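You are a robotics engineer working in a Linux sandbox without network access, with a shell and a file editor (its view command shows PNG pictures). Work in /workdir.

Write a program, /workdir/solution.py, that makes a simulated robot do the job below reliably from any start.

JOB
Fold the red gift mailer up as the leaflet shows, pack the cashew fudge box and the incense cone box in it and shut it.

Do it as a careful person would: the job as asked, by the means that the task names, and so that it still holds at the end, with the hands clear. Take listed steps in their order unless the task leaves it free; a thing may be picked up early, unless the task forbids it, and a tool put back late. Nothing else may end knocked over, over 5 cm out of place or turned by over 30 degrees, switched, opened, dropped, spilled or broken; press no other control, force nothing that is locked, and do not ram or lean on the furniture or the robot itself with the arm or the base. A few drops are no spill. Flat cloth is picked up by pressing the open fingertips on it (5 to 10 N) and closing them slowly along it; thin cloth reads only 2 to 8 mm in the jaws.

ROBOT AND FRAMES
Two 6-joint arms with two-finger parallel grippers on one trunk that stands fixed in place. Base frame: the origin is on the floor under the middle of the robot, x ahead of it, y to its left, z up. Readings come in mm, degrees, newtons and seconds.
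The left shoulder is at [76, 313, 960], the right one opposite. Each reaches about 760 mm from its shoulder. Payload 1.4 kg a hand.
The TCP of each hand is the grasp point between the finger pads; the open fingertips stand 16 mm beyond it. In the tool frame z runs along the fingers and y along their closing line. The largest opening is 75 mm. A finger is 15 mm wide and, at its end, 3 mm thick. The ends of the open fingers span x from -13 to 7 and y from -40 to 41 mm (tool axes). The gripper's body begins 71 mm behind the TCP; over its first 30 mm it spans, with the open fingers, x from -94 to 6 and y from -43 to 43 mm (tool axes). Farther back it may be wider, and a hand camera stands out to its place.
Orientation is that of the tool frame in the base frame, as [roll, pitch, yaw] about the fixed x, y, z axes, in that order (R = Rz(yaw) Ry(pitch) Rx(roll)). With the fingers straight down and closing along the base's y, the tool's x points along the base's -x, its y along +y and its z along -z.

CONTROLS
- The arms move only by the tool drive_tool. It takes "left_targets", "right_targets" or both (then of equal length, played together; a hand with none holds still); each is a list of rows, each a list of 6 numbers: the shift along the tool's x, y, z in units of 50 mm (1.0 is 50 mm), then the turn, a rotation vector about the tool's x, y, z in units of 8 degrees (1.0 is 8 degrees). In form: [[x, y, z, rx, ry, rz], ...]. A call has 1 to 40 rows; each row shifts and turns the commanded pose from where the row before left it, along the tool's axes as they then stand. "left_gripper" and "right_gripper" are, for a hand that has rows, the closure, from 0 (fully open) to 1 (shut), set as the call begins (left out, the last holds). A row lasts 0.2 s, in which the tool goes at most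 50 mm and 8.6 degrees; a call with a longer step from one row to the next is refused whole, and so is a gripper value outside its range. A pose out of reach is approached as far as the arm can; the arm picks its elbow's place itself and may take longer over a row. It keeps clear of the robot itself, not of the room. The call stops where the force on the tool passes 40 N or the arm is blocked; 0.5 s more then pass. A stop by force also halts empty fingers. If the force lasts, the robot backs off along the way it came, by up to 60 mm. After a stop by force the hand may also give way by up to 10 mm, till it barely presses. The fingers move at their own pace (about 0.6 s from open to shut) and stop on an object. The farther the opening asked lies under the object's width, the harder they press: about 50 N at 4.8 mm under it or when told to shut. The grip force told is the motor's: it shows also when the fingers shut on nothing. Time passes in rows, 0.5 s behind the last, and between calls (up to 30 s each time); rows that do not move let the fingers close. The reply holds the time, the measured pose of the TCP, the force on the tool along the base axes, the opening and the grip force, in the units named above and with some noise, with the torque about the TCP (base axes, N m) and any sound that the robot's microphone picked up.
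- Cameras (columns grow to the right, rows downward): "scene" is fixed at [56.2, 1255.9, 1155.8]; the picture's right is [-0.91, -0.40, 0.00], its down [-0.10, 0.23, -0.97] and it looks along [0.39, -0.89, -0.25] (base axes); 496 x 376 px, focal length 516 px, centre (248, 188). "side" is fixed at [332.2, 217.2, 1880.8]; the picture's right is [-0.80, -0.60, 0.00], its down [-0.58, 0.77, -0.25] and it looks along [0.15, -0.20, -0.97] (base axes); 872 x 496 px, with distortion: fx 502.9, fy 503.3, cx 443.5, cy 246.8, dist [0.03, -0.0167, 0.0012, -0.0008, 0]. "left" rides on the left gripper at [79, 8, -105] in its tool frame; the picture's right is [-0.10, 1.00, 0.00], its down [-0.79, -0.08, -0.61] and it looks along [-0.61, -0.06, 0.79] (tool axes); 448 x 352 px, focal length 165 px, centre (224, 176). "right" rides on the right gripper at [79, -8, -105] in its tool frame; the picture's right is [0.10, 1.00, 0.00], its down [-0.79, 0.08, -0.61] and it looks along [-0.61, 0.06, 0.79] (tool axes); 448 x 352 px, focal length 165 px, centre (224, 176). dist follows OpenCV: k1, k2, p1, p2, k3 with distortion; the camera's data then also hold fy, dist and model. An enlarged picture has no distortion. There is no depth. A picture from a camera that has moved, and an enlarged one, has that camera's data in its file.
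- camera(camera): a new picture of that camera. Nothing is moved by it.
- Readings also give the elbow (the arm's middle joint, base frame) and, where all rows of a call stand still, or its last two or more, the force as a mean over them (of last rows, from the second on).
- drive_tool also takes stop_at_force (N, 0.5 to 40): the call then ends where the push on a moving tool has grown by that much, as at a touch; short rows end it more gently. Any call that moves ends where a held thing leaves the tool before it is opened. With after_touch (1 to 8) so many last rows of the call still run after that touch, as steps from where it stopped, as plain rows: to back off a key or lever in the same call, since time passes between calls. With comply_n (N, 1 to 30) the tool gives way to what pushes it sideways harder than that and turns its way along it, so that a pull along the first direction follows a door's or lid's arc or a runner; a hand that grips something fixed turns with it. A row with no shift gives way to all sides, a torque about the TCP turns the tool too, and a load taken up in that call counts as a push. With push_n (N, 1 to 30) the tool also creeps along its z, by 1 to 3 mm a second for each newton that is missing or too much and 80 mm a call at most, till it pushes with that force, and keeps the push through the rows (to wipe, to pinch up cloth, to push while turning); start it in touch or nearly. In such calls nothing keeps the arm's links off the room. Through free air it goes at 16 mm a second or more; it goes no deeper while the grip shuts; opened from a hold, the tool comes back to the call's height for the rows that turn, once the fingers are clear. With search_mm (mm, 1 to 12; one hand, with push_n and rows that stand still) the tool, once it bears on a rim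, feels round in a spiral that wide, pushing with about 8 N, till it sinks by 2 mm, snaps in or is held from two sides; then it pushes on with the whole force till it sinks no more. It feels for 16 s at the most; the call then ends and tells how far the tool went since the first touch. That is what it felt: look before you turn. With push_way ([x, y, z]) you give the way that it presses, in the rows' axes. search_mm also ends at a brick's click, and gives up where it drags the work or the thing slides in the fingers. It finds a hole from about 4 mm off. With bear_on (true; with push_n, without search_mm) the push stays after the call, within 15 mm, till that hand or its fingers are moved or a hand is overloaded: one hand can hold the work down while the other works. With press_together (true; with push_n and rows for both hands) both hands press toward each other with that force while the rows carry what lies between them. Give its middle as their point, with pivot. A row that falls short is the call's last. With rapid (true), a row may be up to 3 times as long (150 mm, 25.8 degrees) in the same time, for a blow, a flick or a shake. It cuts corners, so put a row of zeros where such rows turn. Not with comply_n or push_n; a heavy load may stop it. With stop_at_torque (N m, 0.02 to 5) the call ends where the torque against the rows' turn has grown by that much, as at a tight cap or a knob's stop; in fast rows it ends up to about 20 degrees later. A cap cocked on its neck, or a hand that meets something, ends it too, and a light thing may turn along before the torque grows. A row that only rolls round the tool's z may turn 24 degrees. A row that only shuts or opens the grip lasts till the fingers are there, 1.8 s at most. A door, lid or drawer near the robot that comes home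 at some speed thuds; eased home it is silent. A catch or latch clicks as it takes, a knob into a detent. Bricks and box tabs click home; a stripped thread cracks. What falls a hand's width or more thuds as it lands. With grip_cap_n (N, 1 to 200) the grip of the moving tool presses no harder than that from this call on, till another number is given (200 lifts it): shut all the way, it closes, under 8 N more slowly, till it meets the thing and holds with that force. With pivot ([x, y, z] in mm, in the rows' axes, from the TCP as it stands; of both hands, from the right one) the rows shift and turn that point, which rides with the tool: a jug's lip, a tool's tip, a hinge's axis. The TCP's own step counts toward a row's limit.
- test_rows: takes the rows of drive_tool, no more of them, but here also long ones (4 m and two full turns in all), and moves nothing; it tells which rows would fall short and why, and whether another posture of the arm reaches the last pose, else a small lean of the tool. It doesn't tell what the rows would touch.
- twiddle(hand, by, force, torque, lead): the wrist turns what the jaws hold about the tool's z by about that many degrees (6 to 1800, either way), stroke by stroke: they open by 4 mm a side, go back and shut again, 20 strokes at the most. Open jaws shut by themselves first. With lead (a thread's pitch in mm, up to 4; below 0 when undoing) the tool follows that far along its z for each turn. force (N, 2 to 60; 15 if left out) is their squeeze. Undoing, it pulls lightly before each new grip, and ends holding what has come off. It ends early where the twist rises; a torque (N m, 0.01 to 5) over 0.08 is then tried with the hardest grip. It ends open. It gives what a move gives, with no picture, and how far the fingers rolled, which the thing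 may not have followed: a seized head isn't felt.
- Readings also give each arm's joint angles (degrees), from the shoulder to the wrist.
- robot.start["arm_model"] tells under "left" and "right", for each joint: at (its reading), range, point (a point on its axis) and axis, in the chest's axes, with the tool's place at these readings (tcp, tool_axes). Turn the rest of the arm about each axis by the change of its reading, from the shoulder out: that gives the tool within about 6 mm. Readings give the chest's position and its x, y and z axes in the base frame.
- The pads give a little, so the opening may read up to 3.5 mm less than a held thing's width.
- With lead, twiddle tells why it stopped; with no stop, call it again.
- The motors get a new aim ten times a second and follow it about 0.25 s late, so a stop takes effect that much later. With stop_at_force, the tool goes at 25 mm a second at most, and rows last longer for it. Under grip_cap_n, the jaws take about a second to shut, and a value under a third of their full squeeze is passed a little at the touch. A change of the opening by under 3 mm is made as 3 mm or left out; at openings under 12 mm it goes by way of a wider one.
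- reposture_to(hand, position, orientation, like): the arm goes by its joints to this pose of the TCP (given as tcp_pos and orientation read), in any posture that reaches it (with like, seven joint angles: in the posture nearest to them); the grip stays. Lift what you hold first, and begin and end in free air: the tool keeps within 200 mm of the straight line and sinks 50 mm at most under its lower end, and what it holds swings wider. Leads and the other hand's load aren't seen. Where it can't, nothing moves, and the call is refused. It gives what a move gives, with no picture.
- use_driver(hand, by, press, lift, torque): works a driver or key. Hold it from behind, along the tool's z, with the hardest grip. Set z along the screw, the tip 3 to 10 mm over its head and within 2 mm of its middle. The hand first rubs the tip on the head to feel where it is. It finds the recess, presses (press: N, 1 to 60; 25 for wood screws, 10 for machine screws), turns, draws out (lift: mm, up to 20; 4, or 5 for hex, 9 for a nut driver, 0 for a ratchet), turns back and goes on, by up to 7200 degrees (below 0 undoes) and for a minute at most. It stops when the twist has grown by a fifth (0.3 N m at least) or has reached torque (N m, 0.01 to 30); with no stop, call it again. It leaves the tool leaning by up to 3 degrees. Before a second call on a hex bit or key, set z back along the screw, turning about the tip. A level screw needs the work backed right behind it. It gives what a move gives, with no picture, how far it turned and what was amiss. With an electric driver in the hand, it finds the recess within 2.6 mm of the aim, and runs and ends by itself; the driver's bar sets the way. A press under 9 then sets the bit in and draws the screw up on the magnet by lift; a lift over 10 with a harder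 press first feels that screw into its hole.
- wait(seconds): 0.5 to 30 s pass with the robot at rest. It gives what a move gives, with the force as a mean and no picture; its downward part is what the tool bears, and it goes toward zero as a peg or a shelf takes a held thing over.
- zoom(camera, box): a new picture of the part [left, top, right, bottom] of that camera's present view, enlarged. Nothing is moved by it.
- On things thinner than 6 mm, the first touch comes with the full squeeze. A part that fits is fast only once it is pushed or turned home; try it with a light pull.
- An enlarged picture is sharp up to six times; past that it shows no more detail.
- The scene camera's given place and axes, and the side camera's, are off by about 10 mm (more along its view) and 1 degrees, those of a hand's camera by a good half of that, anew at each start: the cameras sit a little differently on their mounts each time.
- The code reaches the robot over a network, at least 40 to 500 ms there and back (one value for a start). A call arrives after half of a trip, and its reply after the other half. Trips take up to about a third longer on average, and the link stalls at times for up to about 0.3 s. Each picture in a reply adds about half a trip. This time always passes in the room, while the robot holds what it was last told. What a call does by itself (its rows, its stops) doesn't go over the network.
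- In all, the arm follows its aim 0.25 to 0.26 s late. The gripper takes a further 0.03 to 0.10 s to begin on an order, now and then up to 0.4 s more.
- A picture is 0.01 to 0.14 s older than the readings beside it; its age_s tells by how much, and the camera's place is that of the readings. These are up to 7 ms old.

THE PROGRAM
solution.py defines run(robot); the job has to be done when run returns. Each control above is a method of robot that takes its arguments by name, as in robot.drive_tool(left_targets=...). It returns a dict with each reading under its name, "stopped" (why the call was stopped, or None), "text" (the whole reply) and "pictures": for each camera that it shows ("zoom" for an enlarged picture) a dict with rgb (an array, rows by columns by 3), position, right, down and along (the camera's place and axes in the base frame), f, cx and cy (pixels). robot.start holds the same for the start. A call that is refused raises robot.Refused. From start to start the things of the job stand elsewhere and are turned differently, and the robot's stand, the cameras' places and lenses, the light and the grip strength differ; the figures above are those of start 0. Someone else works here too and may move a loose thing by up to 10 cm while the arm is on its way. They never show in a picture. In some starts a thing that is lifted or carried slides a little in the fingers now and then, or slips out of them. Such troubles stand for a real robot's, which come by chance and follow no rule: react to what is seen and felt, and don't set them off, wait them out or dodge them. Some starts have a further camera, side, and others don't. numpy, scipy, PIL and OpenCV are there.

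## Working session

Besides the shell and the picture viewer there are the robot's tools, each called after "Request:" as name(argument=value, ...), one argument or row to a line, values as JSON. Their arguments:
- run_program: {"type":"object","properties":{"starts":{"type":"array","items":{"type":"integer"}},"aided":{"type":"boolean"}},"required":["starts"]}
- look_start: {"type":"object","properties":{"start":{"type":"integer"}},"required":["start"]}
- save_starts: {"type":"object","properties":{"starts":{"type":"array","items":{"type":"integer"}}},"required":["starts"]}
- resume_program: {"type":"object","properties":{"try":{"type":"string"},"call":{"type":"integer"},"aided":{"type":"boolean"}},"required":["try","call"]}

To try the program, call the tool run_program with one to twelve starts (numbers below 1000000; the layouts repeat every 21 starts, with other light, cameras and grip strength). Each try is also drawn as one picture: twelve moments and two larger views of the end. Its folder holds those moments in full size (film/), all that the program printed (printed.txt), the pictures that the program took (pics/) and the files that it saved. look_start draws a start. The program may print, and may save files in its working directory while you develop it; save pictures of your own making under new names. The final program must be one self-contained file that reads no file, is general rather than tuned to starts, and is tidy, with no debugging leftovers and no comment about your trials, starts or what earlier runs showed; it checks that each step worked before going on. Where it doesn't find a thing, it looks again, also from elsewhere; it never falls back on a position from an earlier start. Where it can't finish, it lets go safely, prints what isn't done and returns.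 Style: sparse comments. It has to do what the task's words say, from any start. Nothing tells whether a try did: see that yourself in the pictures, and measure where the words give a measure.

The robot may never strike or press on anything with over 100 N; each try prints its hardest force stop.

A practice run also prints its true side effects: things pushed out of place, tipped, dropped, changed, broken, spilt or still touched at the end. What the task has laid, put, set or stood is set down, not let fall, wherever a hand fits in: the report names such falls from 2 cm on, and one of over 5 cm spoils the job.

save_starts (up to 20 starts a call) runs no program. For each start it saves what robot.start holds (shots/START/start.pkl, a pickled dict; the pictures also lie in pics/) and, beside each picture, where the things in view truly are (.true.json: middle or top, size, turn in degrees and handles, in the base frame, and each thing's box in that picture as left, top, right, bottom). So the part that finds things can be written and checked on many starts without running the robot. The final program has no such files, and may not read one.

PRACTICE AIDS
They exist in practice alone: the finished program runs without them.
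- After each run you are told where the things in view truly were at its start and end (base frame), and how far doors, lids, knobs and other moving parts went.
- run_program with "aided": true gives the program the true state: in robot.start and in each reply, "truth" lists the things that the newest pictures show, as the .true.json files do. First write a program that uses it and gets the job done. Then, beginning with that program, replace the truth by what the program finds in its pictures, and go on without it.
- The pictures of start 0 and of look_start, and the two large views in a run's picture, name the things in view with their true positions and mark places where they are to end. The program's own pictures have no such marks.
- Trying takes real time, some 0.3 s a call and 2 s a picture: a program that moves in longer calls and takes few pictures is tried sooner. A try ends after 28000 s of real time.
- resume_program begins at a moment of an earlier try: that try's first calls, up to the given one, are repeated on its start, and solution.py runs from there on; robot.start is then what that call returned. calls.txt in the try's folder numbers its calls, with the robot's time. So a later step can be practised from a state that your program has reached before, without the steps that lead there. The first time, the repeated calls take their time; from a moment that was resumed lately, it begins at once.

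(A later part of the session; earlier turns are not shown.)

```bash
cd /workdir; cat dev/t_box.py; (time python3 dev/t_box.py '08[56]*/box_0*' neg) 2>&1 | tail -60
```

```text
# t_box.py GLOB... [show]
exec(open('/workdir/dev/lib.py').read())
import sys
ims=[]; _lk=likeness
def likeness(*a):
    global ev
    ev=_lk(*a); return ev
for g in sys.argv[1:]:
  for f in sorted(glob.glob('/workdir/runs/'+g)):
    d=load(f[14:]); v=unview(d['views'][0]); t=d['true']; m=d.get('mailer')
    if m is None or not t: continue
    off=load(f[14:].split('/')[0]+'/ck_1_*').off if 'last' not in dir() or last!=f[:-14] else off; last=f[:-14]
    Tt=flat_pose(*(t['centre'][:2]+vec(off)),t['yaw'],m.place[2,3]+t['centre'][2]-749); out=find_box(v,d['name'],m,(norm((inv(m.place)@Tt)[:2,3])<100)!=('neg' in sys.argv))
    U=inv(m.place)@Tt; C=CORNERS*GOODS[d['name']]
    D=None if out is None else inv(Tt)@out
    print(f[23:-4],'in' if norm(U[:2,3])<120 else '','true %.2f'%box_fit(v,ev,carry(Tt,C)),None if out is None else 'err %.0f,%.0f,%.0f s%.2f'%(*D[:2,3],(yaw_of(D)+90)%180-90,box_fit(v,ev,carry(out,C))))
    if 'show' in sys.argv:
        im=np.uint8(np.clip(v.rgb[...,::-1]*1.8,0,255)).copy(); e=np.uint8(np.dstack([128+127*ev]*3))
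        for T,c in ((Tt,(0,255,0)),(out,(0,255,255))):
            if T is not None: cv2.polylines(e,[np.int32(cv2.convexHull(np.float32(v.project(carry(T,C)))))],True,c,1)
        c=np.int32(np.clip(v.project(Tt[:3,3]),50,300)); ims+=[cv2.resize(x[c[1]-40:c[1]+40,c[0]-50:c[0]+50],(200,160)) for x in(im,e)]
if ims: sheet(ims,6)
320/box_0052_c  true 0.61 None
320/box_0052_i  true 0.47 None
320/box_0415_c  true 0.54 err -244,420,-73 s0.22
320/box_0417_c  true 0.71 None
320/box_0438_c in true 0.43 None
320/box_0440_i  true 0.50 None
320/box_0458_i  true 0.61 None
320/box_0481_i in true 0.18 None
321/box_0054_c  true 0.51 None
321/box_0054_i  true 0.48 None
321/box_0432_c  true 0.48 None
321/box_0434_c  true 0.59 None
321/box_0456_c  true 0.42 None
321/box_0458_c  true 0.26 None
321/box_0460_c  true 0.68 None
321/box_0462_c  true 0.66 None
321/box_0486_c in true 0.33 None
321/box_0488_i  true 0.35 None
321/box_0506_i  true 0.77 None
321/box_0531_i in true 0.28 None
323/box_0052_c  true 0.13 None
323/box_0052_i  true 0.18 None
323/box_0354_c  true 0.25 None
323/box_0356_c  true 0.18 None
323/box_0376_c in true 0.21 None
323/box_0378_i  true 0.19 None
323/box_0395_i  true 0.33 None
323/box_0416_i in true 0.39 None
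324/box_0053_c  true 0.57 None
324/box_0053_i  true 0.47 None
324/box_0432_c  true 0.61 None
324/box_0434_c  true 0.36 None
324/box_0456_c in true 0.30 None
324/box_0458_i  true 0.50 None
324/box_0476_i  true 0.42 None
324/box_0499_i in true 0.40 None
325/box_0052_c  true 0.25 None
325/box_0052_i  true 0.14 None
330/box_0053_c  true 0.11 None
330/box_0053_i  true 0.16 None
331/box_0053_c  true 0.64 None
331/box_0053_i  true 0.47 None
331/box_0421_c  true 0.60 None
331/box_0423_c  true 0.56 None
331/box_0442_c in true 0.45 None
331/box_0444_i  true 0.45 None
331/box_0462_i  true 0.70 None
331/box_0483_i in true 0.31 None
333/box_0114_c  true 0.59 None
333/box_0114_i  true 0.48 None
333/box_0469_c  true 0.55 None
333/box_0471_c  true 0.58 None
333/box_0495_c in true 0.22 None
333/box_0497_i  true 0.49 None
333/box_0516_i  true 0.66 None
333/box_0540_i in true 0.15 None

real	0m13.397s
user	0m13.213s
sys	0m0.251s
```

```bash
cd /workdir; python3 dev/t_box.py '08[56]*/box_0*' neg 2>&1 | grep -v None; echo; cat src/f_job.py
```

```text
319/box_0417_c  true 0.47 err -32,469,84 s0.25
320/box_0415_c  true 0.54 err -244,420,-73 s0.22



# -------------------------------------------------- work on the mailer, in its frame

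def at(p, R, force=(0, 0, 0)):
    return pose(R, p), vec(force)


class Flap:
    """A fingertip's poses and forces in polar coordinates about a crease."""

    def __init__(self, arm, folds, name, along):
        parent, hinge, axis, _ = PANELS[name]
        self.arm = arm
        self.frame = panel_poses(folds)[parent] @ pose(facing(EZ, axis), hinge + along * np.abs(axis))
        self.axes = self.frame[:3, :3]

    def polar(self, angle, radius, R, inward=0, across=0, up=0):
        _, out, round_ = (self.axes @ about(0, angle)).T
        return at(self.frame[:3, 3] + radius * out + up * EZ, R, across * round_ - inward * out)

    def arc(self, angle, radius, hand, inward=0, across=0, up=0):
        """hand: tilt toward the crease, dip of one corner of the fingertip, turn."""
        tilt, dip, turn = (*hand, 0, 0)[:3]
        R = about(2, -turn * self.arm.side) @ lean(0, -tilt, 90 + 90 * self.arm.side) @ about(1, dip)
        return self.polar(angle, radius, self.axes @ R, inward, across, up)


class Bench:
    """Looking at the mailer, reaching it and holding it."""

    def __init__(self, robot):
        self.body = Body(robot)
        self.left, self.right = self.body.left, self.body.right
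        self.mailer = self.table = self.holder = None
        self.cameras, self.laid = [], {}

    def views(self):
        return ([take_view(self.body, arm) for arm in self.body.arms.values()]
                + [camera.view(self.mailer.dots()) for camera in self.cameras])

    def overviews(self):
        return [camera.view(block((220, 850), (-480, 600), [self.table.z])) for camera in self.cameras]

    def look(self, *unsure):
        """Find the mailer anew, and the angles of the folds named."""
        mailer, share = fit_mailer(self.views(), self.mailer, unsure)
        if share < 0.5:
            raise Failed("the mailer does not look as expected")
        self.mailer = mailer

    def world(self, stop):
        T, force = stop if isinstance(stop, tuple) else (stop, np.zeros(3))
        return self.mailer.place @ T, self.mailer.place[:3, :3] @ force

    def where(self, arm, q=None):
        return inv(self.mailer.place) @ arm.tool(q) @ shift(arm.point)

    def read(self, flap):
        _, y, z = carry(inv(flap.frame), self.where(flap.arm)[:3, 3])
        return atand(z, y), np.hypot(y, z)

    def move(self, arm, *way, **pace):
        self.body.move(arm, *map(self.world, way), **pace)

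    def follow(self, arm, *way, **pace):
        self.body.follow(arm, *map(self.world, way), **pace)

    def go(self, arm, q):
        if np.abs(q - arm.goal).max() > 0.5 or abs(arm.width - arm.opening) > 5:
            if arm.adrift:
                self.body.anchor(arm)
            other = self.body.other(arm)
            stops = [arm.goal, *Space(arm, self.table.z, self.mailer.dots(), other, [other.goal]).route(arm.goal, q)]
            self.body.swing(arm, *stops[1:])
            if norm(arm.push()) > 12:
                self.body.swing(arm, *stops[-2::-1])
                raise Failed(f"the {arm.name} arm has met something on its way")

    def park(self, arm, turn=0):
        arm.opening = 75
        self.go(arm, PARK + (turn, 0, 0, 0, 0, 0))

    def travel(self, arm, stop):
        """Bring the arm's working point to a pose through free air."""
        self.go(arm, arm.reach([self.world(stop)[0]])[0])

    def approach(self, *stops):
        """Travel to the mailer, and after it if it has been moved meanwhile."""
        for _ in range(3):
            before = self.mailer.place
            for arm, stop in stops:
                self.travel(arm, stop)
            self.look()
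            if apart(before, self.mailer.place) < 14:
                return
            if apart(before, self.mailer.place) > 50:
                break
        raise Failed("the mailer has been moved")

    def press_on(self, arm, spot, R, force):
        self.move(arm, at((*spot, 12), R), at((*spot, 4), R, (0, 0, -5)), at((*spot, 4), R, force))

    def lift_off(self, arm, *way, up=90):
        T = self.where(arm)
        self.move(arm, (T, arm.force * (0, 0, 0.7)), T, *(way or [shift(0, 0, up) @ T]))

    def pinch(self, arm, T, opening, back):
        arm.opening, arm.point = opening, TIP
        self.approach((arm, T @ shift(0, 0, -back)))
        self.move(arm, T, step=8)
        self.body.grip(arm, 0, 4, grip_cap_n=200)
        if not 1 < arm.width < 6:
            raise Failed("the card is not in the jaws")

    def let_go(self, arm, opening=40, back=55):
        self.body.grip(arm, opening)
        self.move(arm, self.where(arm, arm.goal) @ shift(0, 0, -back))

    def clamp(self, arm, bear=15):
        """Hold the mailer down by its front wall."""
        if self.holder is not arm:
            self.unclamp()
            self.park(self.body.other(arm))
            self.pinch(arm, CLAMPS[arm.name], 40, 50)
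            self.holder = arm
        if abs(arm.force[2] + bear) > 1:
            self.move(arm, (self.where(arm, arm.goal), -bear * EZ))

    def unclamp(self):
        if self.holder:
            self.clamp(self.holder, 0)
            arm, self.holder = self.holder, None
            self.let_go(arm)

    def tow(self, arm, wish, margin=18, within=20):
        """Slide the mailer by its front wall to a free place near the wished one."""
        goal = self.table.spot(self.mailer, wish, margin)
        for _ in range(2):
            if apart(self.mailer.place, goal) < within:
                return
            self.clamp(arm, 0)
            self.park(self.body.other(arm))
            start, hold = self.mailer.place, self.where(arm, arm.goal)
            ways = [[pose(blend(start, goal, f)[:3, :3], blend(start, goal, f + lead * f * (1 - f))[:3, 3])
                     for f in np.linspace(0, 1, 9)] for lead in (0, 1.2, -1.2)]
            way = min(ways, key=lambda way: sum(self.table.lack(Mailer(T, self.mailer.folds)) for T in way))
            self.body.move(arm, *(way @ hold), step=10, turn=5)
            self.mailer.place = goal
            self.look()
            if norm((self.where(arm) - hold)[:3, 3]) > 12 or arm.width < 1:
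                self.unclamp()

    def back_off(self):
        """Let go of everything and take both hands away."""
        arms = sorted(self.body.arms.values(), key=lambda arm: (arm is self.holder, norm(arm.force)))
        busy = [arm for arm in arms if norm((arm.goal - PARK)[1:]) > 8]
        for arm in busy + [arm for arm in arms if arm not in busy]:
            with contextlib.suppress(Failed):
                if arm in busy:
                    T = self.where(arm)
                    self.move(arm, T)
                    arm.load = arm.load[:0]
                    if arm.width > arm.opening + 0.8:
                        self.body.grip(arm, max(arm.width + 7, 24))
                    self.move(arm, T @ shift(0, 0, -30))
                    self.move(arm, shift(0, 0, 20) @ T @ shift(0, 0, -60))
            with contextlib.suppress(Failed):
                self.park(arm)
        self.holder = None


CLAMPS = {"left": pose(lean(24, 0, 180), (-60, -61.5, 40)), "right": pose(lean(-28, 0, 0), (45, -61.5, 40))}
```

```bash
cd /workdir; cat src/g_steps.py | head -330
```

```text
# --------------------------------------------------------------- the steps

ATTEMPTS = 5
LID_GIVE = 3.5  # mm per newton

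# Where the arms reach the mailer best for each kind of work: x, y and turn.
FOR_WALLS, FOR_EARS, FOR_ROLLING = (433, 188, -4), (377, 250, -94), (400, 202, -92)
FOR_PACKING = (390, 140, -122), (382, 165, -120), (372, 190, -116)
FOR_SHUTTING = (435, 200, -10)
FOR_WINGS = {"L": (415, 195, -80), "R": (415, 200, -92)}

# The hand's lean at each angle of a flap that it folds.
LEANS = {
    "earFL": [(-62, 10, 25, 15), (-20, 12, 30, 12), (20, 20, 27, 3), (70, 30, 10, 0), (110, 30, -3, -10),
              (160, 27, -13, -30)],
    "earBL": [(-62, 36, 4, -85), (20, 40, 5, -70), (70, 38, 16, -60), (110, 34, 26, -43), (160, 28, 39, -28)],
    "earFR": [(-62, -14, 20, 0), (-20, -17, 26, 0), (20, -35, 30, 0), (70, -48, 15, -25), (110, -48, 3, -45),
              (160, -46, -8, -55)],
    "earBR": [(-62, -50, -10, -90), (-20, -45, -13, -90), (20, -41, 0, -105), (70, -40, 10, -120),
              (110, -35, 25, -135), (148, -31, 40, -138)],
    "wingL": [(-30, 20, -8, -75), (0, 25, -10, -75), (40, 28, -5, -60), (80, 28, 5, -45), (120, 25, 18, -30),
              (145, 25, 28, -15), (170, 25, 35, -15)],
    "wingR": [(-30, -40, -10, -150), (0, -45, -15, -150), (40, -35, -5, -150), (80, -28, 5, -150),
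              (120, -25, 20, -140), (145, -25, 30, -135), (170, -30, 40, -145)]}


def lean_at(name, angle):
    angles, *columns = vec(LEANS[name]).T
    return lean(*[np.interp(angle, angles, column) for column in columns])


class Job(Bench):
    """The steps of the leaflet; attempt counts the repeats of each."""

    def hand_of(self, name):
        return self.left if name[-1] == "L" else self.right

    def survey(self, attempt):
        self.mailer, views = Gauge(self.body).calibrate(10 + 3 * attempt)
        self.table, self.cameras = Table(views, self.mailer), []
        before, share = fit_mailer(views[:2], self.mailer, [])
        self.look()
        if share < 0.5 or apart(before.place, self.mailer.place) > 13 + 3 * attempt:
            raise Failed("the blank has been moved")
        cameras = [FixedCamera(self.body, name) for name in self.body.robot.start["pictures"] if name not in HANDS]
        self.cameras = [camera for camera in cameras if camera.align(self.mailer)]
        wide = self.overviews()
        self.table = Table(views + 3 * wide, self.mailer)
        boxes = [spot_box(views[1::-1] + wide + views[:1:-1], name, self.mailer) for name in GOODS]
        if all(place is not None for place in boxes):
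            self.table.mark_tray(*[place[:3, 3] for place in boxes])

    def lay_ready(self, attempt):
        if attempt == 2:
            self.survey(attempt)
        self.slide_blank(attempt, 20)

    def slide_blank(self, attempt, within):
        arm, goal = self.left, self.table.spot(self.mailer, FOR_WALLS)
        for _ in range(7):
            if apart(self.mailer.place, goal) < within + 6 * attempt:
                return
            leg, pad = plan_slide(arm, self.table, self.mailer, goal)
            arm.opening, arm.point = 75, TIP
            self.approach((arm, shift(0, 0, 65) @ pad))
            if apart(self.mailer.place, leg[0]) > 12:
                continue
            self.move(arm, shift(0, 0, 8) @ pad, (pad, -20 * EZ))
            way = leg @ pad
            ahead = unit(np.gradient(way[:, :3, 3], axis=0))
            self.body.move(arm, *zip(way, 7.5 * ahead - 20 * EZ), step=4)
            T = arm.tool() @ shift(TIP) @ inv(pad)
            self.mailer.place = flat_pose(*T[:2, 3], yaw_of(T), self.table.z)
            self.lift_off(arm, up=65)
            self.look()
        raise Failed("the blank does not come to its place")

    def ready(self, flap, length):
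        flap.arm.opening, flap.arm.point = 75, vec(-5, 37.5 * flap.arm.side, 16)
        return flap.arm, flap.arc(0, length + 8, (5,), up=60)

    def scoop(self, flap, length):
        """Raise a flat flap's edge by friction and tilt one fingertip in under it."""
        arm, upright = flap.arm, (4.5, 0, 6)
        for push in (5, 5.8, 6.6):
            self.move(arm, self.ready(flap, length)[1], flap.arc(0, length + 7, upright, up=6))
            self.move(arm, *[flap.arc(0, length + gap, upright, force, 3 - push, -1.5)
                             for gap, force in ((7, 0), (1, 3), (-1, push))], step=3)
            edge, lift = self.read(flap)[1], (push, 0.7, 12.5)
            if edge > length - 14:
                self.move(arm, flap.arc(0, edge, upright, push), *[flap.arc(0, edge, hand, *lift) for hand in (
                    upright, (3, -25, 8), (15, -25, 0))], step=3, turn=3)
                if self.read(flap)[1] > edge - 12:
                    break
            self.move(arm, shift(0, 0, 25) @ self.where(arm))
        else:
            raise Failed("the fingertip slips over the edge")
        for hand in ((30, -24, -6), (46, -20, -10), (52, -20, -8), (58, -18, -8)):
            self.move(arm, flap.arc(0, edge, hand, *lift), turn=3)
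            if hand[0] > 40 and self.read(flap)[1] < edge - 4:
                return

    def crease_front(self, attempt):
        arm, other, R = self.right, self.left, lean(0, -30, 180)
        flap = Flap(arm, {}, "F", -70)
        self.slide_blank(attempt, 40)
        other.opening, other.point = 0, TIP
        self.approach((other, at((-60, 80, 70), R)), self.ready(flap, 63))
        self.press_on(other, (-60, 80), R, (0, -3, -20))
        self.scoop(flap, 63)
        self.move(arm, flap.arc(0, 57, (54, -20, -8), 2, 0.7, 14), flap.arc(0, 48, (56, -15, -5), 1.5, 0.7, 12),
                  flap.arc(0, 47, (54, -12, -4), up=6), step=4, turn=3)
        self.lift_off(other, at((-60, 80, 38), R), at((-60, 5, 40), R))
        self.press_on(other, (-60, 5), R, (0, -3, -22))
        self.move(arm, flap.arc(15, 49, (50, -12, -4), 1, 5), step=4, turn=3)
        for force in (6, 8, 10, 12):
            self.move(arm, flap.arc(28, 52, (50, -8, -3), 1, force), step=4, turn=3)
            if self.read(flap)[0] > 26:
                break
        self.move(arm, flap.arc(43, 50, (50, -6), 0, 4.5), flap.arc(10, 55, (48,)), flap.arc(10, 75, (48,)),
                  flap.arc(40, 110, (40,)), step=6)
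        self.lift_off(other)

    def crease_back(self, attempt):
        arm, other, R = self.left, self.right, lean(5, 38, 180)
        flap = Flap(arm, {}, "B", -40)
        self.slide_blank(attempt, 45)
        other.opening, other.point = 0, TIP
        self.approach(self.ready(flap, 239.3), (other, at((-40, -22, 70), R)))
        self.press_on(other, (-40, -22), R, (0, 3, -22))
        self.scoop(flap, 239.3)
        self.move(arm, flap.arc(8, 236, (50, -20, -8), 2, 1.5), flap.arc(20, 230, (52, -25, -3), 1.5, 2),
                  flap.arc(35, 222, (50, -25), 1, 2), flap.arc(50, 220, (45, -25), 0, 1),
                  flap.arc(68, 220, (45, -25), 0, 1), step=8, turn=3)
        self.move(arm, *[flap.arc(a, 220, (48, -25)) for a in (55, 40, 20)], flap.arc(20, 260, (38, -25)))
        self.lift_off(other, up=60)

    def crank(self, flap, angles, radius, hand, force):
        """Push a wall round, harder where it trails."""
        for angle in angles:
            for _ in range(3):
                self.move(flap.arm, flap.arc(angle, radius, hand(angle), 0, force), step=7)
                lag = angle - self.read(flap)[0]
                force = np.clip(force + 0.15 * np.radians(lag) * radius, 0, 11)
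                if lag < 15:
                    break

    def overfold(self, flap, radius, hand, top, slant):
        """Press a wall far past upright, so that it springs back to upright."""
        force, angle, way = 10, 138, flap.axes @ (0, -sind(slant), -cosd(slant))
        while angle < top - 1 and force < 32:
            force = min(force + np.clip((top - angle) / 2, 2, 6), 32)
            self.move(flap.arm, (flap.arc(min(angle + 6, top), radius, hand)[0], force * way), rest=1)
            angle, reached = self.read(flap)
            if not radius - 20 < reached < radius + 15:
                break
        self.move(flap.arm, (flap.arc(145, radius, hand)[0], 7 * way))

    def raise_back(self, attempt):
        arm, other, R, hand = self.left, self.right, lean(0, 52, 180), (50, -33)
        flap, start = Flap(arm, {}, "B", -40), self.mailer.folds["B"]
        if start < 60:
            self.slide_blank(attempt, 50)
            angles = np.linspace(max(start - 12, 7), 92, 8)
            way = [flap.arc(angles[0], 265, hand)] + [flap.arc(a, 215, hand, 0, max(a - 20, 0) / 60) for a in angles]
        else:
            way = [flap.arc(min(start, 90) - 18, 140, hand)]
        arm.opening, other.opening, arm.point, other.point = 0, 0, TIP, TIP
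        self.approach((arm, way[0]), (other, at((-40, -40, 55), R)))
        self.press_on(other, (-40, -40), R, (0, 3, -20))
        self.move(arm, *way, flap.arc(90, 140, hand, 1, 2), flap.arc(88, 56, hand, 2, 4))
        self.crank(flap, (100, 115, 130), 53, lambda a: (95 - a / 2, a / 4 - 42), 4.5)
        self.move(arm, (flap.arc(135, 53, (28, -9))[0], vec(0, -3.3, -9)))
        self.lift_off(other, at((-40, -75, 38), R), at((-40, -150, 70), lean(0, 58, 180)),
                      at((20, -235, 80), lean(0, 40, 180)))
        self.mailer.folds["B"] = 145
        self.go(other, PARK)
        self.overfold(flap, 53, (20, -5), 162 + 4 * attempt, 18)
        self.move(arm, *[flap.arc(a, 55, (90 - a / 2, -15), (a - 85) / 25, (a - 85) / 16) for a in (130, 115, 100, 85)],
                  flap.arc(62, 65, (50, -20)), step=6)
        self.move(arm, self.where(arm, arm.goal) @ shift(0, 0, -60))

    def raise_front(self, attempt):
        arm, other, R = self.right, self.left, lean(11, 5, 180)
        flap, start = Flap(arm, {}, "F", -25), min(self.mailer.folds["F"], 85)
        low = max(8, start - 17)
        arm.opening, other.opening, arm.point, other.point = 0, 0, TIP, TIP
        self.approach((arm, flap.arc(max(40, low), 110, (45,))), (other, at((-62, -20, 70), R)))
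        self.press_on(other, (-62, 12), R, (0, -2, -20))
        self.move(arm, flap.arc(low + 4, 80, (48,)), (flap.arc(0, 80, (48,))[0], -3 * EZ), step=7)
        floor = self.where(arm)[2, 3] - 1.5
        self.move(arm, *[flap.arc(low + a, r, (48,), up=floor) for a, r in ((0, 80), (-1, 72), (1, 58))])
        self.move(arm, flap.arc(low + 2, 50, (51, -4), up=floor))
        self.crank(flap, np.arange(136, low + 10, -18)[::-1], 48, lambda a: (52, -4), 4.5 if start < 50 else 2)
        self.move(arm, (flap.arc(141, 50, (50, -4))[0], vec(0, 4, -11)))
        self.lift_off(other, at((-70, 8, 45), R), at((-85, -4, 80), R), at((-145, -12, 130), lean(5, 2, 180)))
        self.overfold(flap, 48, (34, -4), 162 + 4 * attempt, 13)
        self.move(arm, *[flap.arc(a, 50, (40, -4), (a - 85) / 25, (a - 85) / 14) for a in (130, 115, 100, 85)],
                  flap.arc(60, 55, (40,)), step=6)
        self.move(arm, flap.arc(60, 110, (30,)))

    def eased(self, arm, name, angles, way):
        other, start = self.body.other(arm), self.mailer.folds[name]
        poses = ease(arm, [self.world(stop)[0] for stop in way],
                     [self.mailer.bent(**{name: max(a + 8, start)}) for a in angles], other, [other.goal])
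        return [(T, force) for T, (_, force) in zip(inv(self.mailer.place) @ poses, way)]

    def fold_ear(self, attempt, name):
        arm = self.hand_of(name)
        self.tow(self.left, FOR_EARS)
        self.clamp(self.body.other(arm))
        folds, top = self.mailer.folds, LEANS[name][-1][0] + 4 * attempt
        start = min(folds[name], 90)

        def stop(a, radius, height):
            flap = Flap(arm, folds, name, WALLS[name[-2]] * (61.5 + height))
            return flap.polar(a, radius, lean_at(name, a), across=np.clip((a - start) / 50, 0, 1))

        angles = np.r_[start - 28, np.linspace(start - 12, top, int(top - start) // 20 + 2)]
        arm.opening, arm.point = 0, TIP
        way = self.eased(arm, name, angles, [stop(angles[0], np.interp(start, (0, 40), (66, 47)), 34)] + [
            stop(a, np.interp(a, (-40, 20, 100), (48, 43, 38)), np.interp(a, (20, 65, top), (13, 21, 10))) for a in angles[1:]])
        self.travel(arm, way[0])
        self.follow(arm, *way[1:])
        back = [shift(0, 0, max(way[-1][0][2, 3] - T[2, 3], -5) * (a > 85)) @ T
                for a, (T, _) in zip(angles, way) if a > 45][::-1]
        self.move(arm, *back, shift(0, 0, 60) @ back[-1] @ shift(0, 0, -20))

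    def crease_side(self, attempt, side):
        """One hand tips the mailer, so that a finger of the other gets under its side and can raise it."""
        arm, name, s = self.hand_of(side), "outer" + side, SIDES[side]
        other, flap, hand = self.body.other(arm), Flap(arm, {}, name, -13), (50, -20)
        self.tow(self.left, FOR_ROLLING if side == "L" else FOR_EARS)
        self.clamp(other, 0)
        arm.opening, arm.point = 60, vec(-5, 30 * arm.side, 16)
        self.approach((arm, flap.arc(0, 155, hand, up=50)))
        hold = self.where(other, other.goal)
        self.move(other, pose(about(1, -s * (9 + attempt)), (-103 * s, 0, 5)) @ shift(103 * s, 0, 0) @ hold, step=5, turn=2)
        self.move(arm, flap.arc(0, 150, hand, up=18 + attempt), flap.arc(0, 112, hand, up=18 + attempt), step=8)
        self.move(other, (hold, vec(1.5 * s, 0, -15)))
        self.move(arm, flap.arc(20, 114, (52, -25), 1.5, 2), flap.arc(35, 114, (50, -25), 1, 2),
                  *[flap.arc(a, 112, (tilt, -25), 0, 1.5) for a, tilt in ((50, 45), (70, 32), (88, 25))], step=8, turn=3)
        self.move(arm, flap.arc(70, 112, (30, -25)), flap.arc(50, 112, (45, -25)), flap.arc(33, 114, (52, -25)),
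                  flap.arc(33, 152, (50, -25)), step=10)

    def prop_back(self, arm, name):
        """Push the lid forward by a wing till the back wall is upright."""
        def stop(wall, angle, radius, **push):
            return Flap(arm, self.mailer.folds | {"B": wall}, name, 170).polar(angle, radius, lean_at(name, -30), **push)

        start, arm.opening, arm.point = self.mailer.folds["B"], 0, TIP
        self.travel(arm, stop(start, -25, 72, up=25))
        self.move(arm, stop(start, -25, 38), *[stop(85, -8, 32), stop(97, -8, 32, across=3)] * 2, stop(82, -25, 38),
                  stop(82, -25, 72, up=25), step=7)
        self.mailer.folds["B"] = max(start, 82)

    def roll_side(self, attempt, side):
        """Stand the outer wall up, roll the inner wall over the ears and squeeze till both tabs click."""
        arm, s = self.hand_of(side), SIDES[side]
        self.tow(self.left, FOR_ROLLING)
        self.clamp(self.body.other(arm))
        folds = self.mailer.folds
        if side == "R" and folds["B"] < 79 + 5 * attempt:
            self.prop_back(arm, "wingR")

        def stop(inside, z, tilt=0, push=0, down=0, v=-8, slant=26):
            return at((s * (103.2 - inside), v, z), about(1, s * tilt) @ lean(0, slant, -90), (-s * push, 0, -down))

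        def jaws(opening, finger=s):
            arm.opening, arm.point = opening, vec(0, finger * opening / 2, 16)

        low, tilt = np.clip(folds["outer" + side], 25, 55) - 11, 12 * (s > 0)
        if folds["top" + side] + folds["inner" + side] < 65:
            jaws(56)
            self.travel(arm, stop(-145, 110, 25))
            self.move(arm, stop(-146 * cosd(low - 3), 146 * sind(low - 3), 28), stop(-116 * cosd(low), 116 * sind(low), 28),
                      stop(-76, 82, 28, 0.3, -0.3), stop(-44, 100, 24, 0.6), stop(-8, 105, 18, 1, 0.5), step=9)
            self.follow(arm, stop(10, 104, 14, 2.2, 2), stop(24, 98, 8 + tilt / 2, 2.8, 3.5), stop(35, 88, 4 + tilt, 2, 4),
                        stop(41, 76, tilt, 1, 4), stop(42, 65, tilt, 0, 4), most=5, step=5)
        else:
            jaws(70, -s)
            self.travel(arm, stop(-95, 60, 42))
            self.move(arm, stop(-55, 35, 42), stop(-35, 40, 42, 0.5), stop(-4, 54, 40, 3), step=7)
            jaws(46, -s)
            self.move(arm, stop(-3, 52, 35, 3), stop(-3, 50, 16, 2, 2), turn=3)
        for a in (115, 135, 150, 162):
            jaws(11 + 35 * sind(a))
            self.move(arm, stop(8 + 35 * sind(a), 68 + 35 * cosd(a), tilt * sind(a), 0, 4 * sind(a)), rest=1, step=5)
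        self.stroke_down(arm, stop)
        self.press_top(arm, stop)
        self.body.grip(arm, 36)
        self.move(arm, stop(3.5, 85), stop(-25, 115, v=-35))

    def clicked(self):
        return self.body.heard.count("click") > 1

    def stroke_down(self, arm, stop):
        """Squeeze the rolled wall shut and draw its inner side down, so that the tabs enter their slots."""
        self.body.heard, arm.point = "", TIP
        for z in (19, 35) * 4:
            stuck, arm.opening = z < 20 and arm.width > 12, 28
            self.move(arm, stop(5, z, down=2 * stuck, v=-2), step=8, rest=1)
            self.body.grip(arm, 8, 5)
            self.move(arm, stop(3.5, z - 8, down=13, v=-2), step=3, rest=1)
            self.move(arm, stop(3.5, z - 4, v=-2))
            if self.clicked() or z > 20 and arm.width < 12:
                break

    def press_top(self, arm, stop):
        """Bear on the wall's top with the heel of the hand while the fingertips keep it shut."""
        def heel(z, down=0, slant=45):
            return stop(3.5, z, down=down, v=-35, slant=slant)

        self.body.grip(arm, 16, 2)
        arm.point = HEEL
        self.move(arm, heel(84, slant=30), heel(80), heel(74), step=4, turn=3)
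        for opening in (9.5, 9, 8.5) * 2:
            if not self.clicked():
                self.body.grip(arm, opening, 5)
            self.move(arm, heel(66, 3), heel(66, 19 - 4 * arm.side), step=3, rest=2)
            self.body.grip(arm, 13)
            self.move(arm, heel(72))
            if self.clicked():
                break
        self.body.grip(arm, 20, 2)
        self.move(arm, heel(92, slant=26), step=4, turn=3)
        arm.point = TIP
```

```bash
cd /workdir; cat src/g_steps.py | tail -n +331
```

```text
    def pack(self, attempt, name):
        arm = self.right
        self.unclamp()
        self.park(self.left, -25)
        if attempt and self.is_packed(name):
            return
        place = self.seek(name)
        self.make_room(name, place)
        place, hold = self.pick(name, place)
        try:
            self.body.move(arm, shift(0, 0, 45) @ place @ hold)
            self.approach((arm, self.berth(name, 90) @ hold))
            self.set_down(name, lambda z: self.mailer.place @ self.berth(name, z) @ hold)
        except Failed:
            self.check_hold(name)
            self.travel(arm, inv(self.mailer.place) @ shift(0, 0, 45) @ place @ hold)
            self.set_down(name, lambda z: shift(0, 0, z / 2) @ place @ hold)
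            raise
        if not self.is_packed(name):
            raise Failed("the box is not in the mailer")

    def berth(self, name, z):
        """A box's place in the mailer, z above where it is let go: the first at the back, the second before it."""
        size, u, v, floor, roll = GOODS[name], 8, 22, CARD, 22
        if name != FIRST:
            first = self.laid[FIRST]
            v, roll = np.clip(first[:, 1].min() - 25, -29, -23), -7
            if first[:, 1].min() < -13:
                (u, v, _), floor, roll = np.clip(first.mean(0), (-25, -15, 0), (25, 2, 0)), CARD + GOODS[FIRST][2], 0
        middle = (u + 3 * max(z - 80, 0), np.interp(z, (0, 80, 90), (v, min(v, 10), -42)),
                  floor + z + size[1] / 2 * abs(sind(roll)) + size[2] / 2 * cosd(roll))
        return pose(about(0, roll), middle) @ shift(0, 0, -size[2] / 2)

    def is_packed(self, name):
        arm = self.right
        arm.opening, arm.point = 75, TIP
        for stop in (at((35, -72, 120), lean(-25, 0, -90)), at((50, -45, 150), lean(-30, -8, -70))):
            self.travel(arm, stop)
            place = find_box(take_view(self.body, arm), name, self.mailer, inside=True)
            if place is not None:
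                self.laid[name] = carry(inv(self.mailer.place) @ place, CORNERS * GOODS[name])
                return True
        return False

    def seek(self, name):
        for turn in (0, 35, -30):
            self.park(self.right, turn)
            place = find_box(take_view(self.body, self.right), name, self.mailer)
            if place is None:
                place = spot_box(self.overviews()[::-1] + [take_view(self.body, self.left)], name, self.mailer)
            if place is not None:
                return place
        raise Failed("the box is not to be seen")

    def best_hold(self, name, place, mailer):
        """The cost of the best way to take a box and to pack it, how to face the box and the hand's pose on it."""
        arm, (_, width, height), options = self.right, GOODS[name], []
        card, berths = cKDTree(mailer.dots()), mailer.place @ vec([self.berth(name, z) for z in (0, 80, 90)])

        def cost(poses, gap):
            arm.opening, arm.point = width + gap, TIP
            short = np.maximum(vec(4, 4, 16, 4, 4, 4) - room_in_joints(arm.angles(poses @ shift(-TIP))), 0).max()
            return crowding(arm, poses, card, self.table.z, []).sum() + 6 * short ** 2

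        for tilt in (28, 22, 34, 40, 12):
            hold = pose(lean(-tilt, 0, 0), (-4, 0, height - 10.5))
            packing = cost(berths @ hold, 6) + abs(tilt - 27)
            for half, roll in np.ndindex(2, 3):
                turn, roll = about(2, 180 * half), 9 * roll - 9
                poses = shift([(0, 0, 0), (0, 0, 50)]) @ place @ pose(turn @ about(0, roll))
                taking = cost(poses @ hold, 23) + 25 * abs(roll)
                options.append((packing + 2 * taking, pose(turn @ about(0, roll)), hold))
        return min(options, key=lambda option: option[0])

    def make_room(self, name, place):
        """Bring the mailer to where the right hand reaches it and has room to take the box."""
        spots = [self.table.spot(self.mailer, wish) for wish in FOR_PACKING] + [self.mailer.place]
        costs = [self.best_hold(name, place, Mailer(spot, self.mailer.folds))[0] for spot in spots]
        best = spots[np.argmin(costs + np.r_[[60] * len(FOR_PACKING), 0])]
        self.tow(self.right, (*best[:2, 3], yaw_of(best)), 12)
        self.unclamp()
        self.park(self.left, -25)

    def pick(self, name, place):
        """Take a box across its width; gives its place and the hand's pose on it."""
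        arm = self.right
        for _ in range(5):
            before, (_, turn, hold) = place, self.best_hold(name, place, self.mailer)
            self.travel(arm, inv(self.mailer.place) @ shift(0, 0, 45) @ place @ turn @ hold)
            place = find_box(take_view(self.body, arm), name, self.mailer)
            place = self.seek(name) if place is None else place
            place = min(place, place @ flat_pose(0, 0, 180), key=lambda T: apart(T, before))
            if apart(place, before) < 25 and norm(arm.at() - place[:3, 3]) < 80:
                break
        else:
            raise Failed("the box is not where it was seen")
        place = place @ turn
        for z in (25, 0):
            self.body.move(arm, shift(0, 0, z) @ place @ hold, step=8)
            self.body.settle(arm, 1.5, 3)
        self.body.grip(arm, 0, 8, grip_cap_n=12)
        balls = block(np.linspace(-0.4, 0.4, 5), (-0.27, 0.27), (0.25, 0.75)) * GOODS[name]
        arm.load = np.c_[carry(shift(TIP) @ inv(hold), balls), [12] * len(balls)]
        self.check_hold(name)
        return place, hold

    def check_hold(self, name):
        if not len(self.right.load) or abs(self.right.width - GOODS[name][1]) > 7:
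            raise Failed("the box is not in the jaws")

    def set_down(self, name, above):
        arm = self.right
        self.check_hold(name)
        self.body.move(arm, above(80), above(8), step=8)
        self.body.settle(arm, 1.5, 3)
        self.body.move(arm, (above(0), -3 * EZ), step=3)
        arm.load = arm.load[:0]
        self.body.grip(arm, GOODS[name][1] + 6, 4, grip_cap_n=200)
        self.body.move(arm, above(80), above(90), step=9)

    def fold_wing(self, attempt, side):
        """Break a wing's crease, let the lid spring back, then push the wing right round, harder where it trails."""
        arm, name = self.hand_of(side), "wing" + side
        self.tow(self.body.other(arm), FOR_WINGS[side])
        self.clamp(self.body.other(arm))
        flap, angles = Flap(arm, self.mailer.folds, name, 170), np.r_[-35, -30, np.linspace(0, 167 + 2 * attempt, 14)]
        arm.opening, arm.point = 0, TIP
        way = self.eased(arm, name, angles, [flap.polar(-35, 72, lean_at(name, -35), up=25)] + [
            flap.polar(a, 38, lean_at(name, a), 0.12, 1) for a in angles[1:]])
        self.travel(arm, way[0])
        self.move(arm, way[1][0])
        for stroke, most in ((way[2:8], 8), (way[3:], 5.5)):
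            force = 1.5
            for T, across in stroke:
                for _ in range(4):
                    goal = shift(0, LID_GIVE * min(force * across[1], 0), 0) @ T
                    self.move(arm, (goal, force * across), step=6)
                    lag = (goal - self.where(arm))[:3, 3] @ across
                    force, before = np.clip(force + 0.2 * lag, 2, most), force
                    if lag < 4 or force == before:
                        break
            self.move(arm, (goal, (4 + attempt) * across), rest=1)
            self.move(arm, *[T for T, _ in stroke[:0:-1]])
        self.move(arm, self.where(arm, arm.goal) @ shift(0, 0, -40))

    def fold_tuck(self, attempt):
        arm = self.left
        self.tow(arm, FOR_SHUTTING)
        self.unclamp()

        def hold(angle):
            return panel_poses(self.mailer.folds | {"tuck": angle})["tuck"] @ pose(
                facing((sind(48), -cosd(48), 0), -EY), (-15, 270, 0))

        start = self.mailer.folds["tuck"]
        self.pinch(arm, hold(start), 45, 60)
        self.move(arm, *[(hold(max(a, start)), vec(0, back, -8))
                         for a, back in ((0, 0), (25, 2.5), (50, 1.5), (80 + 5 * attempt, 1.5))], turn=4)
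        self.move(arm, (hold(60), vec(0, 0.5, -6)), hold(44))
        self.let_go(arm, 30, 60)

    def on_lid(self, panel, reach, lid, bend, roll, press=0, off=0):
        T = panel_poses(self.mailer.folds | {"lid": lid, "tuck": bend})[panel]
        return at(carry(T, PANELS[panel][1] + (-15, reach, -2.5 - off)), about(0, -roll) @ lean(20, 0, 180), press * T[:3, 2])

    def tuck_in(self):
        """One finger bends the tuck in, the other pushes the lid; the hand carries both down."""
        arm, on, tuck = self.left, self.on_lid, self.mailer.folds["tuck"]

        def jaws(opening, finger):
            arm.opening, arm.point = opening, vec(6, finger * opening / 2, 16)

        jaws(75, -1)
        self.approach((arm, on("tuck", 44, 0, tuck, 35, off=25)))
        self.follow(arm, on("tuck", 44, 0, tuck, 35), on("tuck", 42, 10, tuck + 6, 35, 2.5),
                    on("tuck", 40, 14, 68, 35, 5), on("tuck", 39, 10, 92, 35, 6), on("tuck", 39, 7, 110, 35, 5.5))
        jaws(49, -1)
        self.move(arm, on("tuck", 39, 7, 113, 35, 5.5), rest=2)
        self.follow(arm, *[(on("tuck", 39, lid, 116, max(42 - lid, -33))[0], vec(0, back, -down)) for lid, back, down in (
            (16, -0.5, 6), (26, -1.5, 6.5), (38, -0.5, 6), (50, 0.5, 5.5), (60, 1, 5), (68, 1, 4.5), (78, 0.5, 4.5))])
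        jaws(49, 1)
        reach = norm(self.where(arm)[1:3, 3] - (61.5, 64.6))
        for opening, lid, roll in ((49, 76, -18), (58, 77, 0), (75, 78, 4)):
            jaws(opening, 1)
            self.move(arm, on("lid", reach, lid, 0, roll, 6.5), turn=4, rest=1)
        return reach

    def shut_lid(self, attempt):
        arm, lid = self.left, self.mailer.folds["lid"]
        if lid < 20:
            self.tow(arm, FOR_SHUTTING, within=35)
        if lid > 70:
            reach, arm.opening, arm.point = 105, 0, TIP
            self.approach((arm, self.on_lid("lid", reach, lid, 0, 0, off=40)))
        else:
            self.unclamp()
            reach = self.tuck_in()
        self.move(arm, *[self.on_lid("lid", reach, 90, 0, 4, press) for press in (7, 14 + 2 * attempt)], step=4, rest=1)
        self.lift_off(arm)
        self.park(arm)

    def steps(self):
        """Title, action, the folds that should result, and the good and the bearable angle of the first."""
        yield "find the blank", self.survey
        yield "lay the blank ready", self.lay_ready
        yield "crease the front wall", self.crease_front, {"F": 19}, (11, 9)
        yield "crease the back wall", self.crease_back, {"B": 25}, (15, 12)
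        yield "stand the back wall up", self.raise_back, {"B": 93, "earBL": -37, "earBR": -37}, (89, 80)
        yield "stand the front wall up", self.raise_front, {"F": 88, "earFL": -20, "earFR": -20}, (84, 76)
        for hand, side in (("right", "R"), ("left", "L")):
            for wall, name in (("back", "earB" + side), ("front", "earF" + side)):
                yield f"fold the {wall} {hand} ear in", partial(self.fold_ear, name=name), {name: 86}, (72, 60)
        for hand, side in (("right", "R"), ("left", "L")):
            yield f"fold the {hand} wall up", partial(self.crease_side, side=side), {"outer" + side: 41}, (28, 20)
            yield (f"lock the {hand} wall", partial(self.roll_side, side=side),
                   {"outer" + side: 90, "top" + side: 80, "inner" + side: 99}, (82, 80))
        for name in GOODS:
            yield "pack the " + name, partial(self.pack, name=name)
        for hand, side in (("left", "L"), ("right", "R")):
            yield f"fold the {hand} wing", partial(self.fold_wing, side=side), {"wing" + side: 92}, (86, 78)
        yield "fold the tuck flap", self.fold_tuck, {"tuck": 39}, (28, 22)
        yield "shut the lid", self.shut_lid, {"lid": 90, "tuck": 89}, (86, 84)

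    def carry_out(self, title, action, folds=(), least=()):
        def done(attempt):
            self.look(*folds)
            return folds and self.mailer.folds[next(iter(folds))] > np.interp(attempt, (0, 2), least)

        for attempt in range(ATTEMPTS):
            try:
                if attempt:
                    self.back_off()
                    if action != self.survey and done(attempt - 1):
                        return True
                action(attempt)
                self.mailer.folds.update(folds)
                if not folds or done(attempt):
                    return True
            except (Failed, self.body.robot.Refused) as trouble:
                print(f"{title}: {trouble}")
        return False


def run(robot):
    job = Job(robot)
    steps = list(job.steps())
    while steps and job.carry_out(*steps[0]):
        steps.pop(0)
    job.back_off()
    if steps:
        print("Not done: " + ", ".join(step[0] for step in steps))
```

```bash
cd /workdir; cat src/e_table.py
```

```text
# --------------------------------------------------------------- the table

GOODS = {"cashew fudge box": vec(115, 52, 18), "incense cone box": vec(100, 40, 17)}
FIRST = next(iter(GOODS))
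CORNERS = block((-.5, .5), (-.5, .5), (0, 1))


def likeness(view, name, reddened):
    """Positive on a box's own colour and its print, negative on wood, brass and red card, nothing on glare."""
    r, g, b = np.moveaxis(view.rgb / (view.rgb.sum(-1, keepdims=True) + 30), -1, 0)
    green = (g > np.where(reddened, 0.62 * r, r + 0.02)) & (g > 1.08 * b + 0.02)
    purple = (b > g + np.where(reddened & (r < 2 * b), 0.015, 0.08)) & (r > g + 0.02)
    own, other = (green, purple) if "fudge" in name else (purple, green)
    own = cv2.morphologyEx(np.uint8(own & (view.hidden == 0)), cv2.MORPH_CLOSE, np.ones((3, 3), np.uint8))
    for outline in cv2.findContours(own, cv2.RETR_EXTERNAL, cv2.CHAIN_APPROX_SIMPLE)[0]:
        cv2.fillConvexPoly(own, cv2.convexHull(outline), 1)
    return np.float32(np.where(own, 1, -0.6 * (other | (r > b + 0.1) | (b > r + 0.1))) * (view.hidden == 0))


def box_fit(view, evidence, corners):
    """How much more the inside of a box's outline looks like it than the outside."""
    hull = cv2.convexHull(np.float32(view.project(corners)))[:, 0]
    side = np.roll(hull, -1, 0) - hull
    length = norm(side)
    s = np.linspace(0, length.sum(), 48, endpoint=False)
    k = np.searchsorted(length.cumsum(), s, "right")
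    x = hull[k] + unit(side[k]) * (s - length.cumsum()[k] + length[k])[:, None]
    across = unit(side[k])[:, None, ::-1] * (1, -1) * (vec(1, 2, 4, 7) * max(length.sum() / 330, 0.4))[:, None]
    step = sample(evidence, x[:, None] - across) - sample(evidence, x[:, None] + across)
    return step.mean(1)[view.sees(x)].sum() / (view.sees(x).sum() + 8) / 1.6


def find_box(view, name, mailer, inside=False):
    """The place of a box's underside, in the mailer or outside it, or None."""
    def within(P):
        return (np.abs(carry(inv(mailer.place), P)[..., :2]) < ((75, 52) if inside else (115, 75))).all(-1)

    table, poses, reddened = mailer.place[2, 3], mailer.poses(), 0 * view.hidden
    if inside:
        view.paint(reddened, carry(mailer.place, block((-95, 95), (-60, 60), (3, 38))), convex=True)
    for panel, (_, _, _, outline) in PANELS.items():
        corners = carry(poses[panel], outline)
        if corners[:, 2].max() > table + 30:
            view.paint(view.hidden, np.maximum(corners, (-np.inf, -np.inf, table + 23)))
    evidence, size = likeness(view, name, reddened > 0), GOODS[name]
    grid = table_grid(table + 18, 4)[20:320, 40:190]
    plan = np.maximum(sample(evidence, view.project(grid)), -0.3)
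    allowed = within(grid) == inside
    yaws, rough = np.arange(0, 180, 12), []
    for yaw in yaws:
        shape = np.zeros((41, 41), np.float32)
        for margin, weight in ((30, -0.25), (0, 1)):
            cv2.fillPoly(shape, [np.int32(8 * cv2.boxPoints(((20, 20), (size[:2] + margin) / 4, float(yaw))))], weight, shift=3)
        rough.append(cv2.filter2D(plan, -1, shape))
    best, fits = np.max(rough, 0), []
    while allowed.any() and len(fits) < 3:
        k = np.unravel_index(np.where(allowed, best, -np.inf).argmax(), best.shape)
        fits.append(climb(lambda x: box_fit(view, evidence, carry(flat_pose(*x, table + 3), CORNERS * size)),
                          vec(*grid[k][:2], yaws[np.argmax(rough, 0)[k]]), (6, 3, 1.5, 0.7)))
        allowed &= norm(grid - grid[k]) > 150
    fits = [(score, *x) for x, score in fits if within(vec(*x[:2], table)) == inside and score > (0.22 if inside else 0.37)]
    return flat_pose(*max(fits)[1:], table + 3) if fits else None


def spot_box(views, name, mailer):
    places = (find_box(view, name, mailer) for view in views)
    return next((place for place in places if place is not None), None)


class Table:
    """Where the table's near edge runs and what stands on it."""

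    CELL = 5

    def __init__(self, views, blank):
        self.z = blank.place[2, 3]
        grid = table_grid(self.z, self.CELL)
        x, y = grid[..., 0], grid[..., 1]
        under = np.zeros(x.shape, np.uint8)
        under[self.index(blank.dots())] = 1
        under = cv2.dilate(under, np.ones((5, 5), np.uint8)) > 0
        looks, wood, glare, cold = np.zeros((4,) + x.shape)
        for view in views:
            xy = view.project(grid)
            rgb, seen = sample(view.rgb, xy), view.sees(xy) & ~under
            warmth = rgb @ (1, 0, -1) / (rgb.sum(-1) + 10)
            middle = seen & (np.abs(x - 510) < 170) & (np.abs(y - 100) < 500)
            if middle.sum() > 500:
                warm = warmth > 0.5 * np.median(warmth[middle])
                looks += seen
                wood += seen & warm & (redness(rgb) < 0.12)
                glare += seen & ~warm & (rgb[..., 0] > 0.9 * np.median(rgb[middle, 0]))
                cold += seen & (warmth < -0.08)
        band = np.abs(y[:, 0] - 200) < 350
        gain = (looks - 2 * wood - 0.8 * glare)[band][:, x[0] < min(blank.place[0, 3] - 100, 380)].sum(0).cumsum()
        self.edge = max(240, self.CELL * (gain.argmax() + 0.5))
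        taken = ((wood <= 0.25 * looks) & (x > Space.FAR) & ~under) | ((cold > 0.7 * looks) & (x > self.edge + 40))
        self.taken = cv2.morphologyEx(np.uint8(taken), cv2.MORPH_OPEN, np.ones((3, 3), np.uint8))
        self.field = distance_transform_edt(1 - self.taken, self.CELL)

    def index(self, P):
        cell = np.rint((np.clip(P[..., :2], (0, -700), (995, 895)) + (0, 700)) / self.CELL).astype(int)
        return cell[..., 1], cell[..., 0]

    def mark_tray(self, a, b):
        """The tray lies round the two boxes at a and b."""
        tray = ((a + b)[:2] / 2 + (0, 700)) / self.CELL, vec(200, 170) / self.CELL, atand(*(b - a)[1::-1])
        taken = cv2.fillPoly(self.taken.copy(), [np.int32(8 * cv2.boxPoints(tray))], 1, shift=3)
        self.field = distance_transform_edt(1 - taken, self.CELL)

    def room(self, P):
        return self.field[self.index(P)].min(-1)

    def lack(self, mailer, margin=18, steps=0):
        """How far the mailer, shifted by steps, comes too near to other things or to the edge."""
        rim = on_panels(mailer.poses(), RIM_PANEL, RIM)
        feet = carry(mailer.place, block((-75, 75), (-61.5, 61.5), [0])) + steps
        return (np.maximum(margin - self.room(rim[rim[:, 2] < self.z + 32] + steps), 0)
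                + np.maximum(self.edge + 10 - feet[..., 0].min(-1), 0))

    def spot(self, mailer, wish, margin=18):
        """The free place nearest to the wished one."""
        place = flat_pose(*wish, self.z)
        steps = block(range(-30, 90, 3), range(-60, 120, 3), [0])
        lack = self.lack(Mailer(place, mailer.folds), margin, steps[:, None])
        return shift(steps[(norm(steps) + 8 * lack).argmin()]) @ place


# Where open fingertips may press to slide the flat blank: place, bearing, least way (mm) per degree of turn.
PADS = [(-135, 0, 0, 2), (135, 0, 0, 2), (-204, 0, 0, 1.8), (204, 0, 0, 1.8),
        (0, -88, 90, 4.3), (0, 93, 90, 4.3), (0, 272, 90, 3.2)]


def plan_slide(arm, table, mailer, goal):
    """The first leg of a way for the flat blank: the places it passes and where the hand presses on it."""
    def places(x):
        return pose(about(2, x[..., 2]), x * (1, 1, 0) + table.z * EZ)

    def spread(T, P):
        return vec(P) @ np.swapaxes(T[..., :3, :3], -1, -2) + T[..., None, :3, 3]

    def room(T):
        rim = spread(T, RIM[::7])
        return np.min([table.room(rim), rim[..., 0].min(-1) - 100,
                       spread(T, [(0, 65, 0)])[..., 0, 0] - table.edge - 50], 0)

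    start, spots = mailer.place, vec(PADS[:4] if mailer.folds["F"] > 5 else PADS)
    end = vec(*goal[:2, 3], yaw_of(goal))
    begin = vec(*start[:2, 3], end[2] + wrap(yaw_of(start) - end[2]))
    turns = sorted((begin[2], end[2]))
    nodes = np.random.default_rng(0).uniform((330, 110, turns[0] - 5), (540, 400, turns[1] + 5), (600, 3))
    nodes = np.r_[[begin, end], nodes[room(places(nodes)) > 22][:36]]
    legs = places(np.linspace(nodes[:, None] + 0 * nodes, nodes, 11, axis=2))
    free = room(legs)
    tight = np.maximum(np.minimum(22, np.minimum(free[..., :1] + np.arange(-4, 40, 4), free[..., -1:] - 4)) - free, 0)
    pads = vec([pose(lean(0, 0, edge + half), (u, v, CARD)) for u, v, edge, _ in spots for half in (0, 180)])
    hands = legs[:, :, None, ::2] @ pads[:, None]
    steps = norm(np.diff(hands[..., :3, 3], axis=-2))
    hands = np.concatenate([hands, shift(0, 0, 50) @ hands[..., ::5, :, :]], -3)
    need = np.abs(nodes[:, None, 2] - nodes[:, 2])[..., None] / 5 * np.repeat(spots[:, 3], 2)
    fit = ((room_in_joints(arm.angles(hands @ shift(-TIP))).min(-1) > 10) & (hands[..., 0, 3] > table.edge + 45)
           & (spread(hands, block((-96, 102), (-30, 30), [0]))[..., 0].min(-1) > BEAM[1, 0] + 25)).all(-1)
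    costs = np.where(fit, 200 + steps.sum(-1) + 150 * (need / (steps.min(-1) + 0.5)) ** 3, np.inf)
    total, before = dijkstra((costs.min(-1) + 6 * tight.max(-1) ** 2).T, indices=1, return_predecessors=True)
    if total[0] > 3500:
        raise Failed("no free way for the blank")
    return legs[0, before[0]], pads[costs[0, before[0]].argmin()]
```

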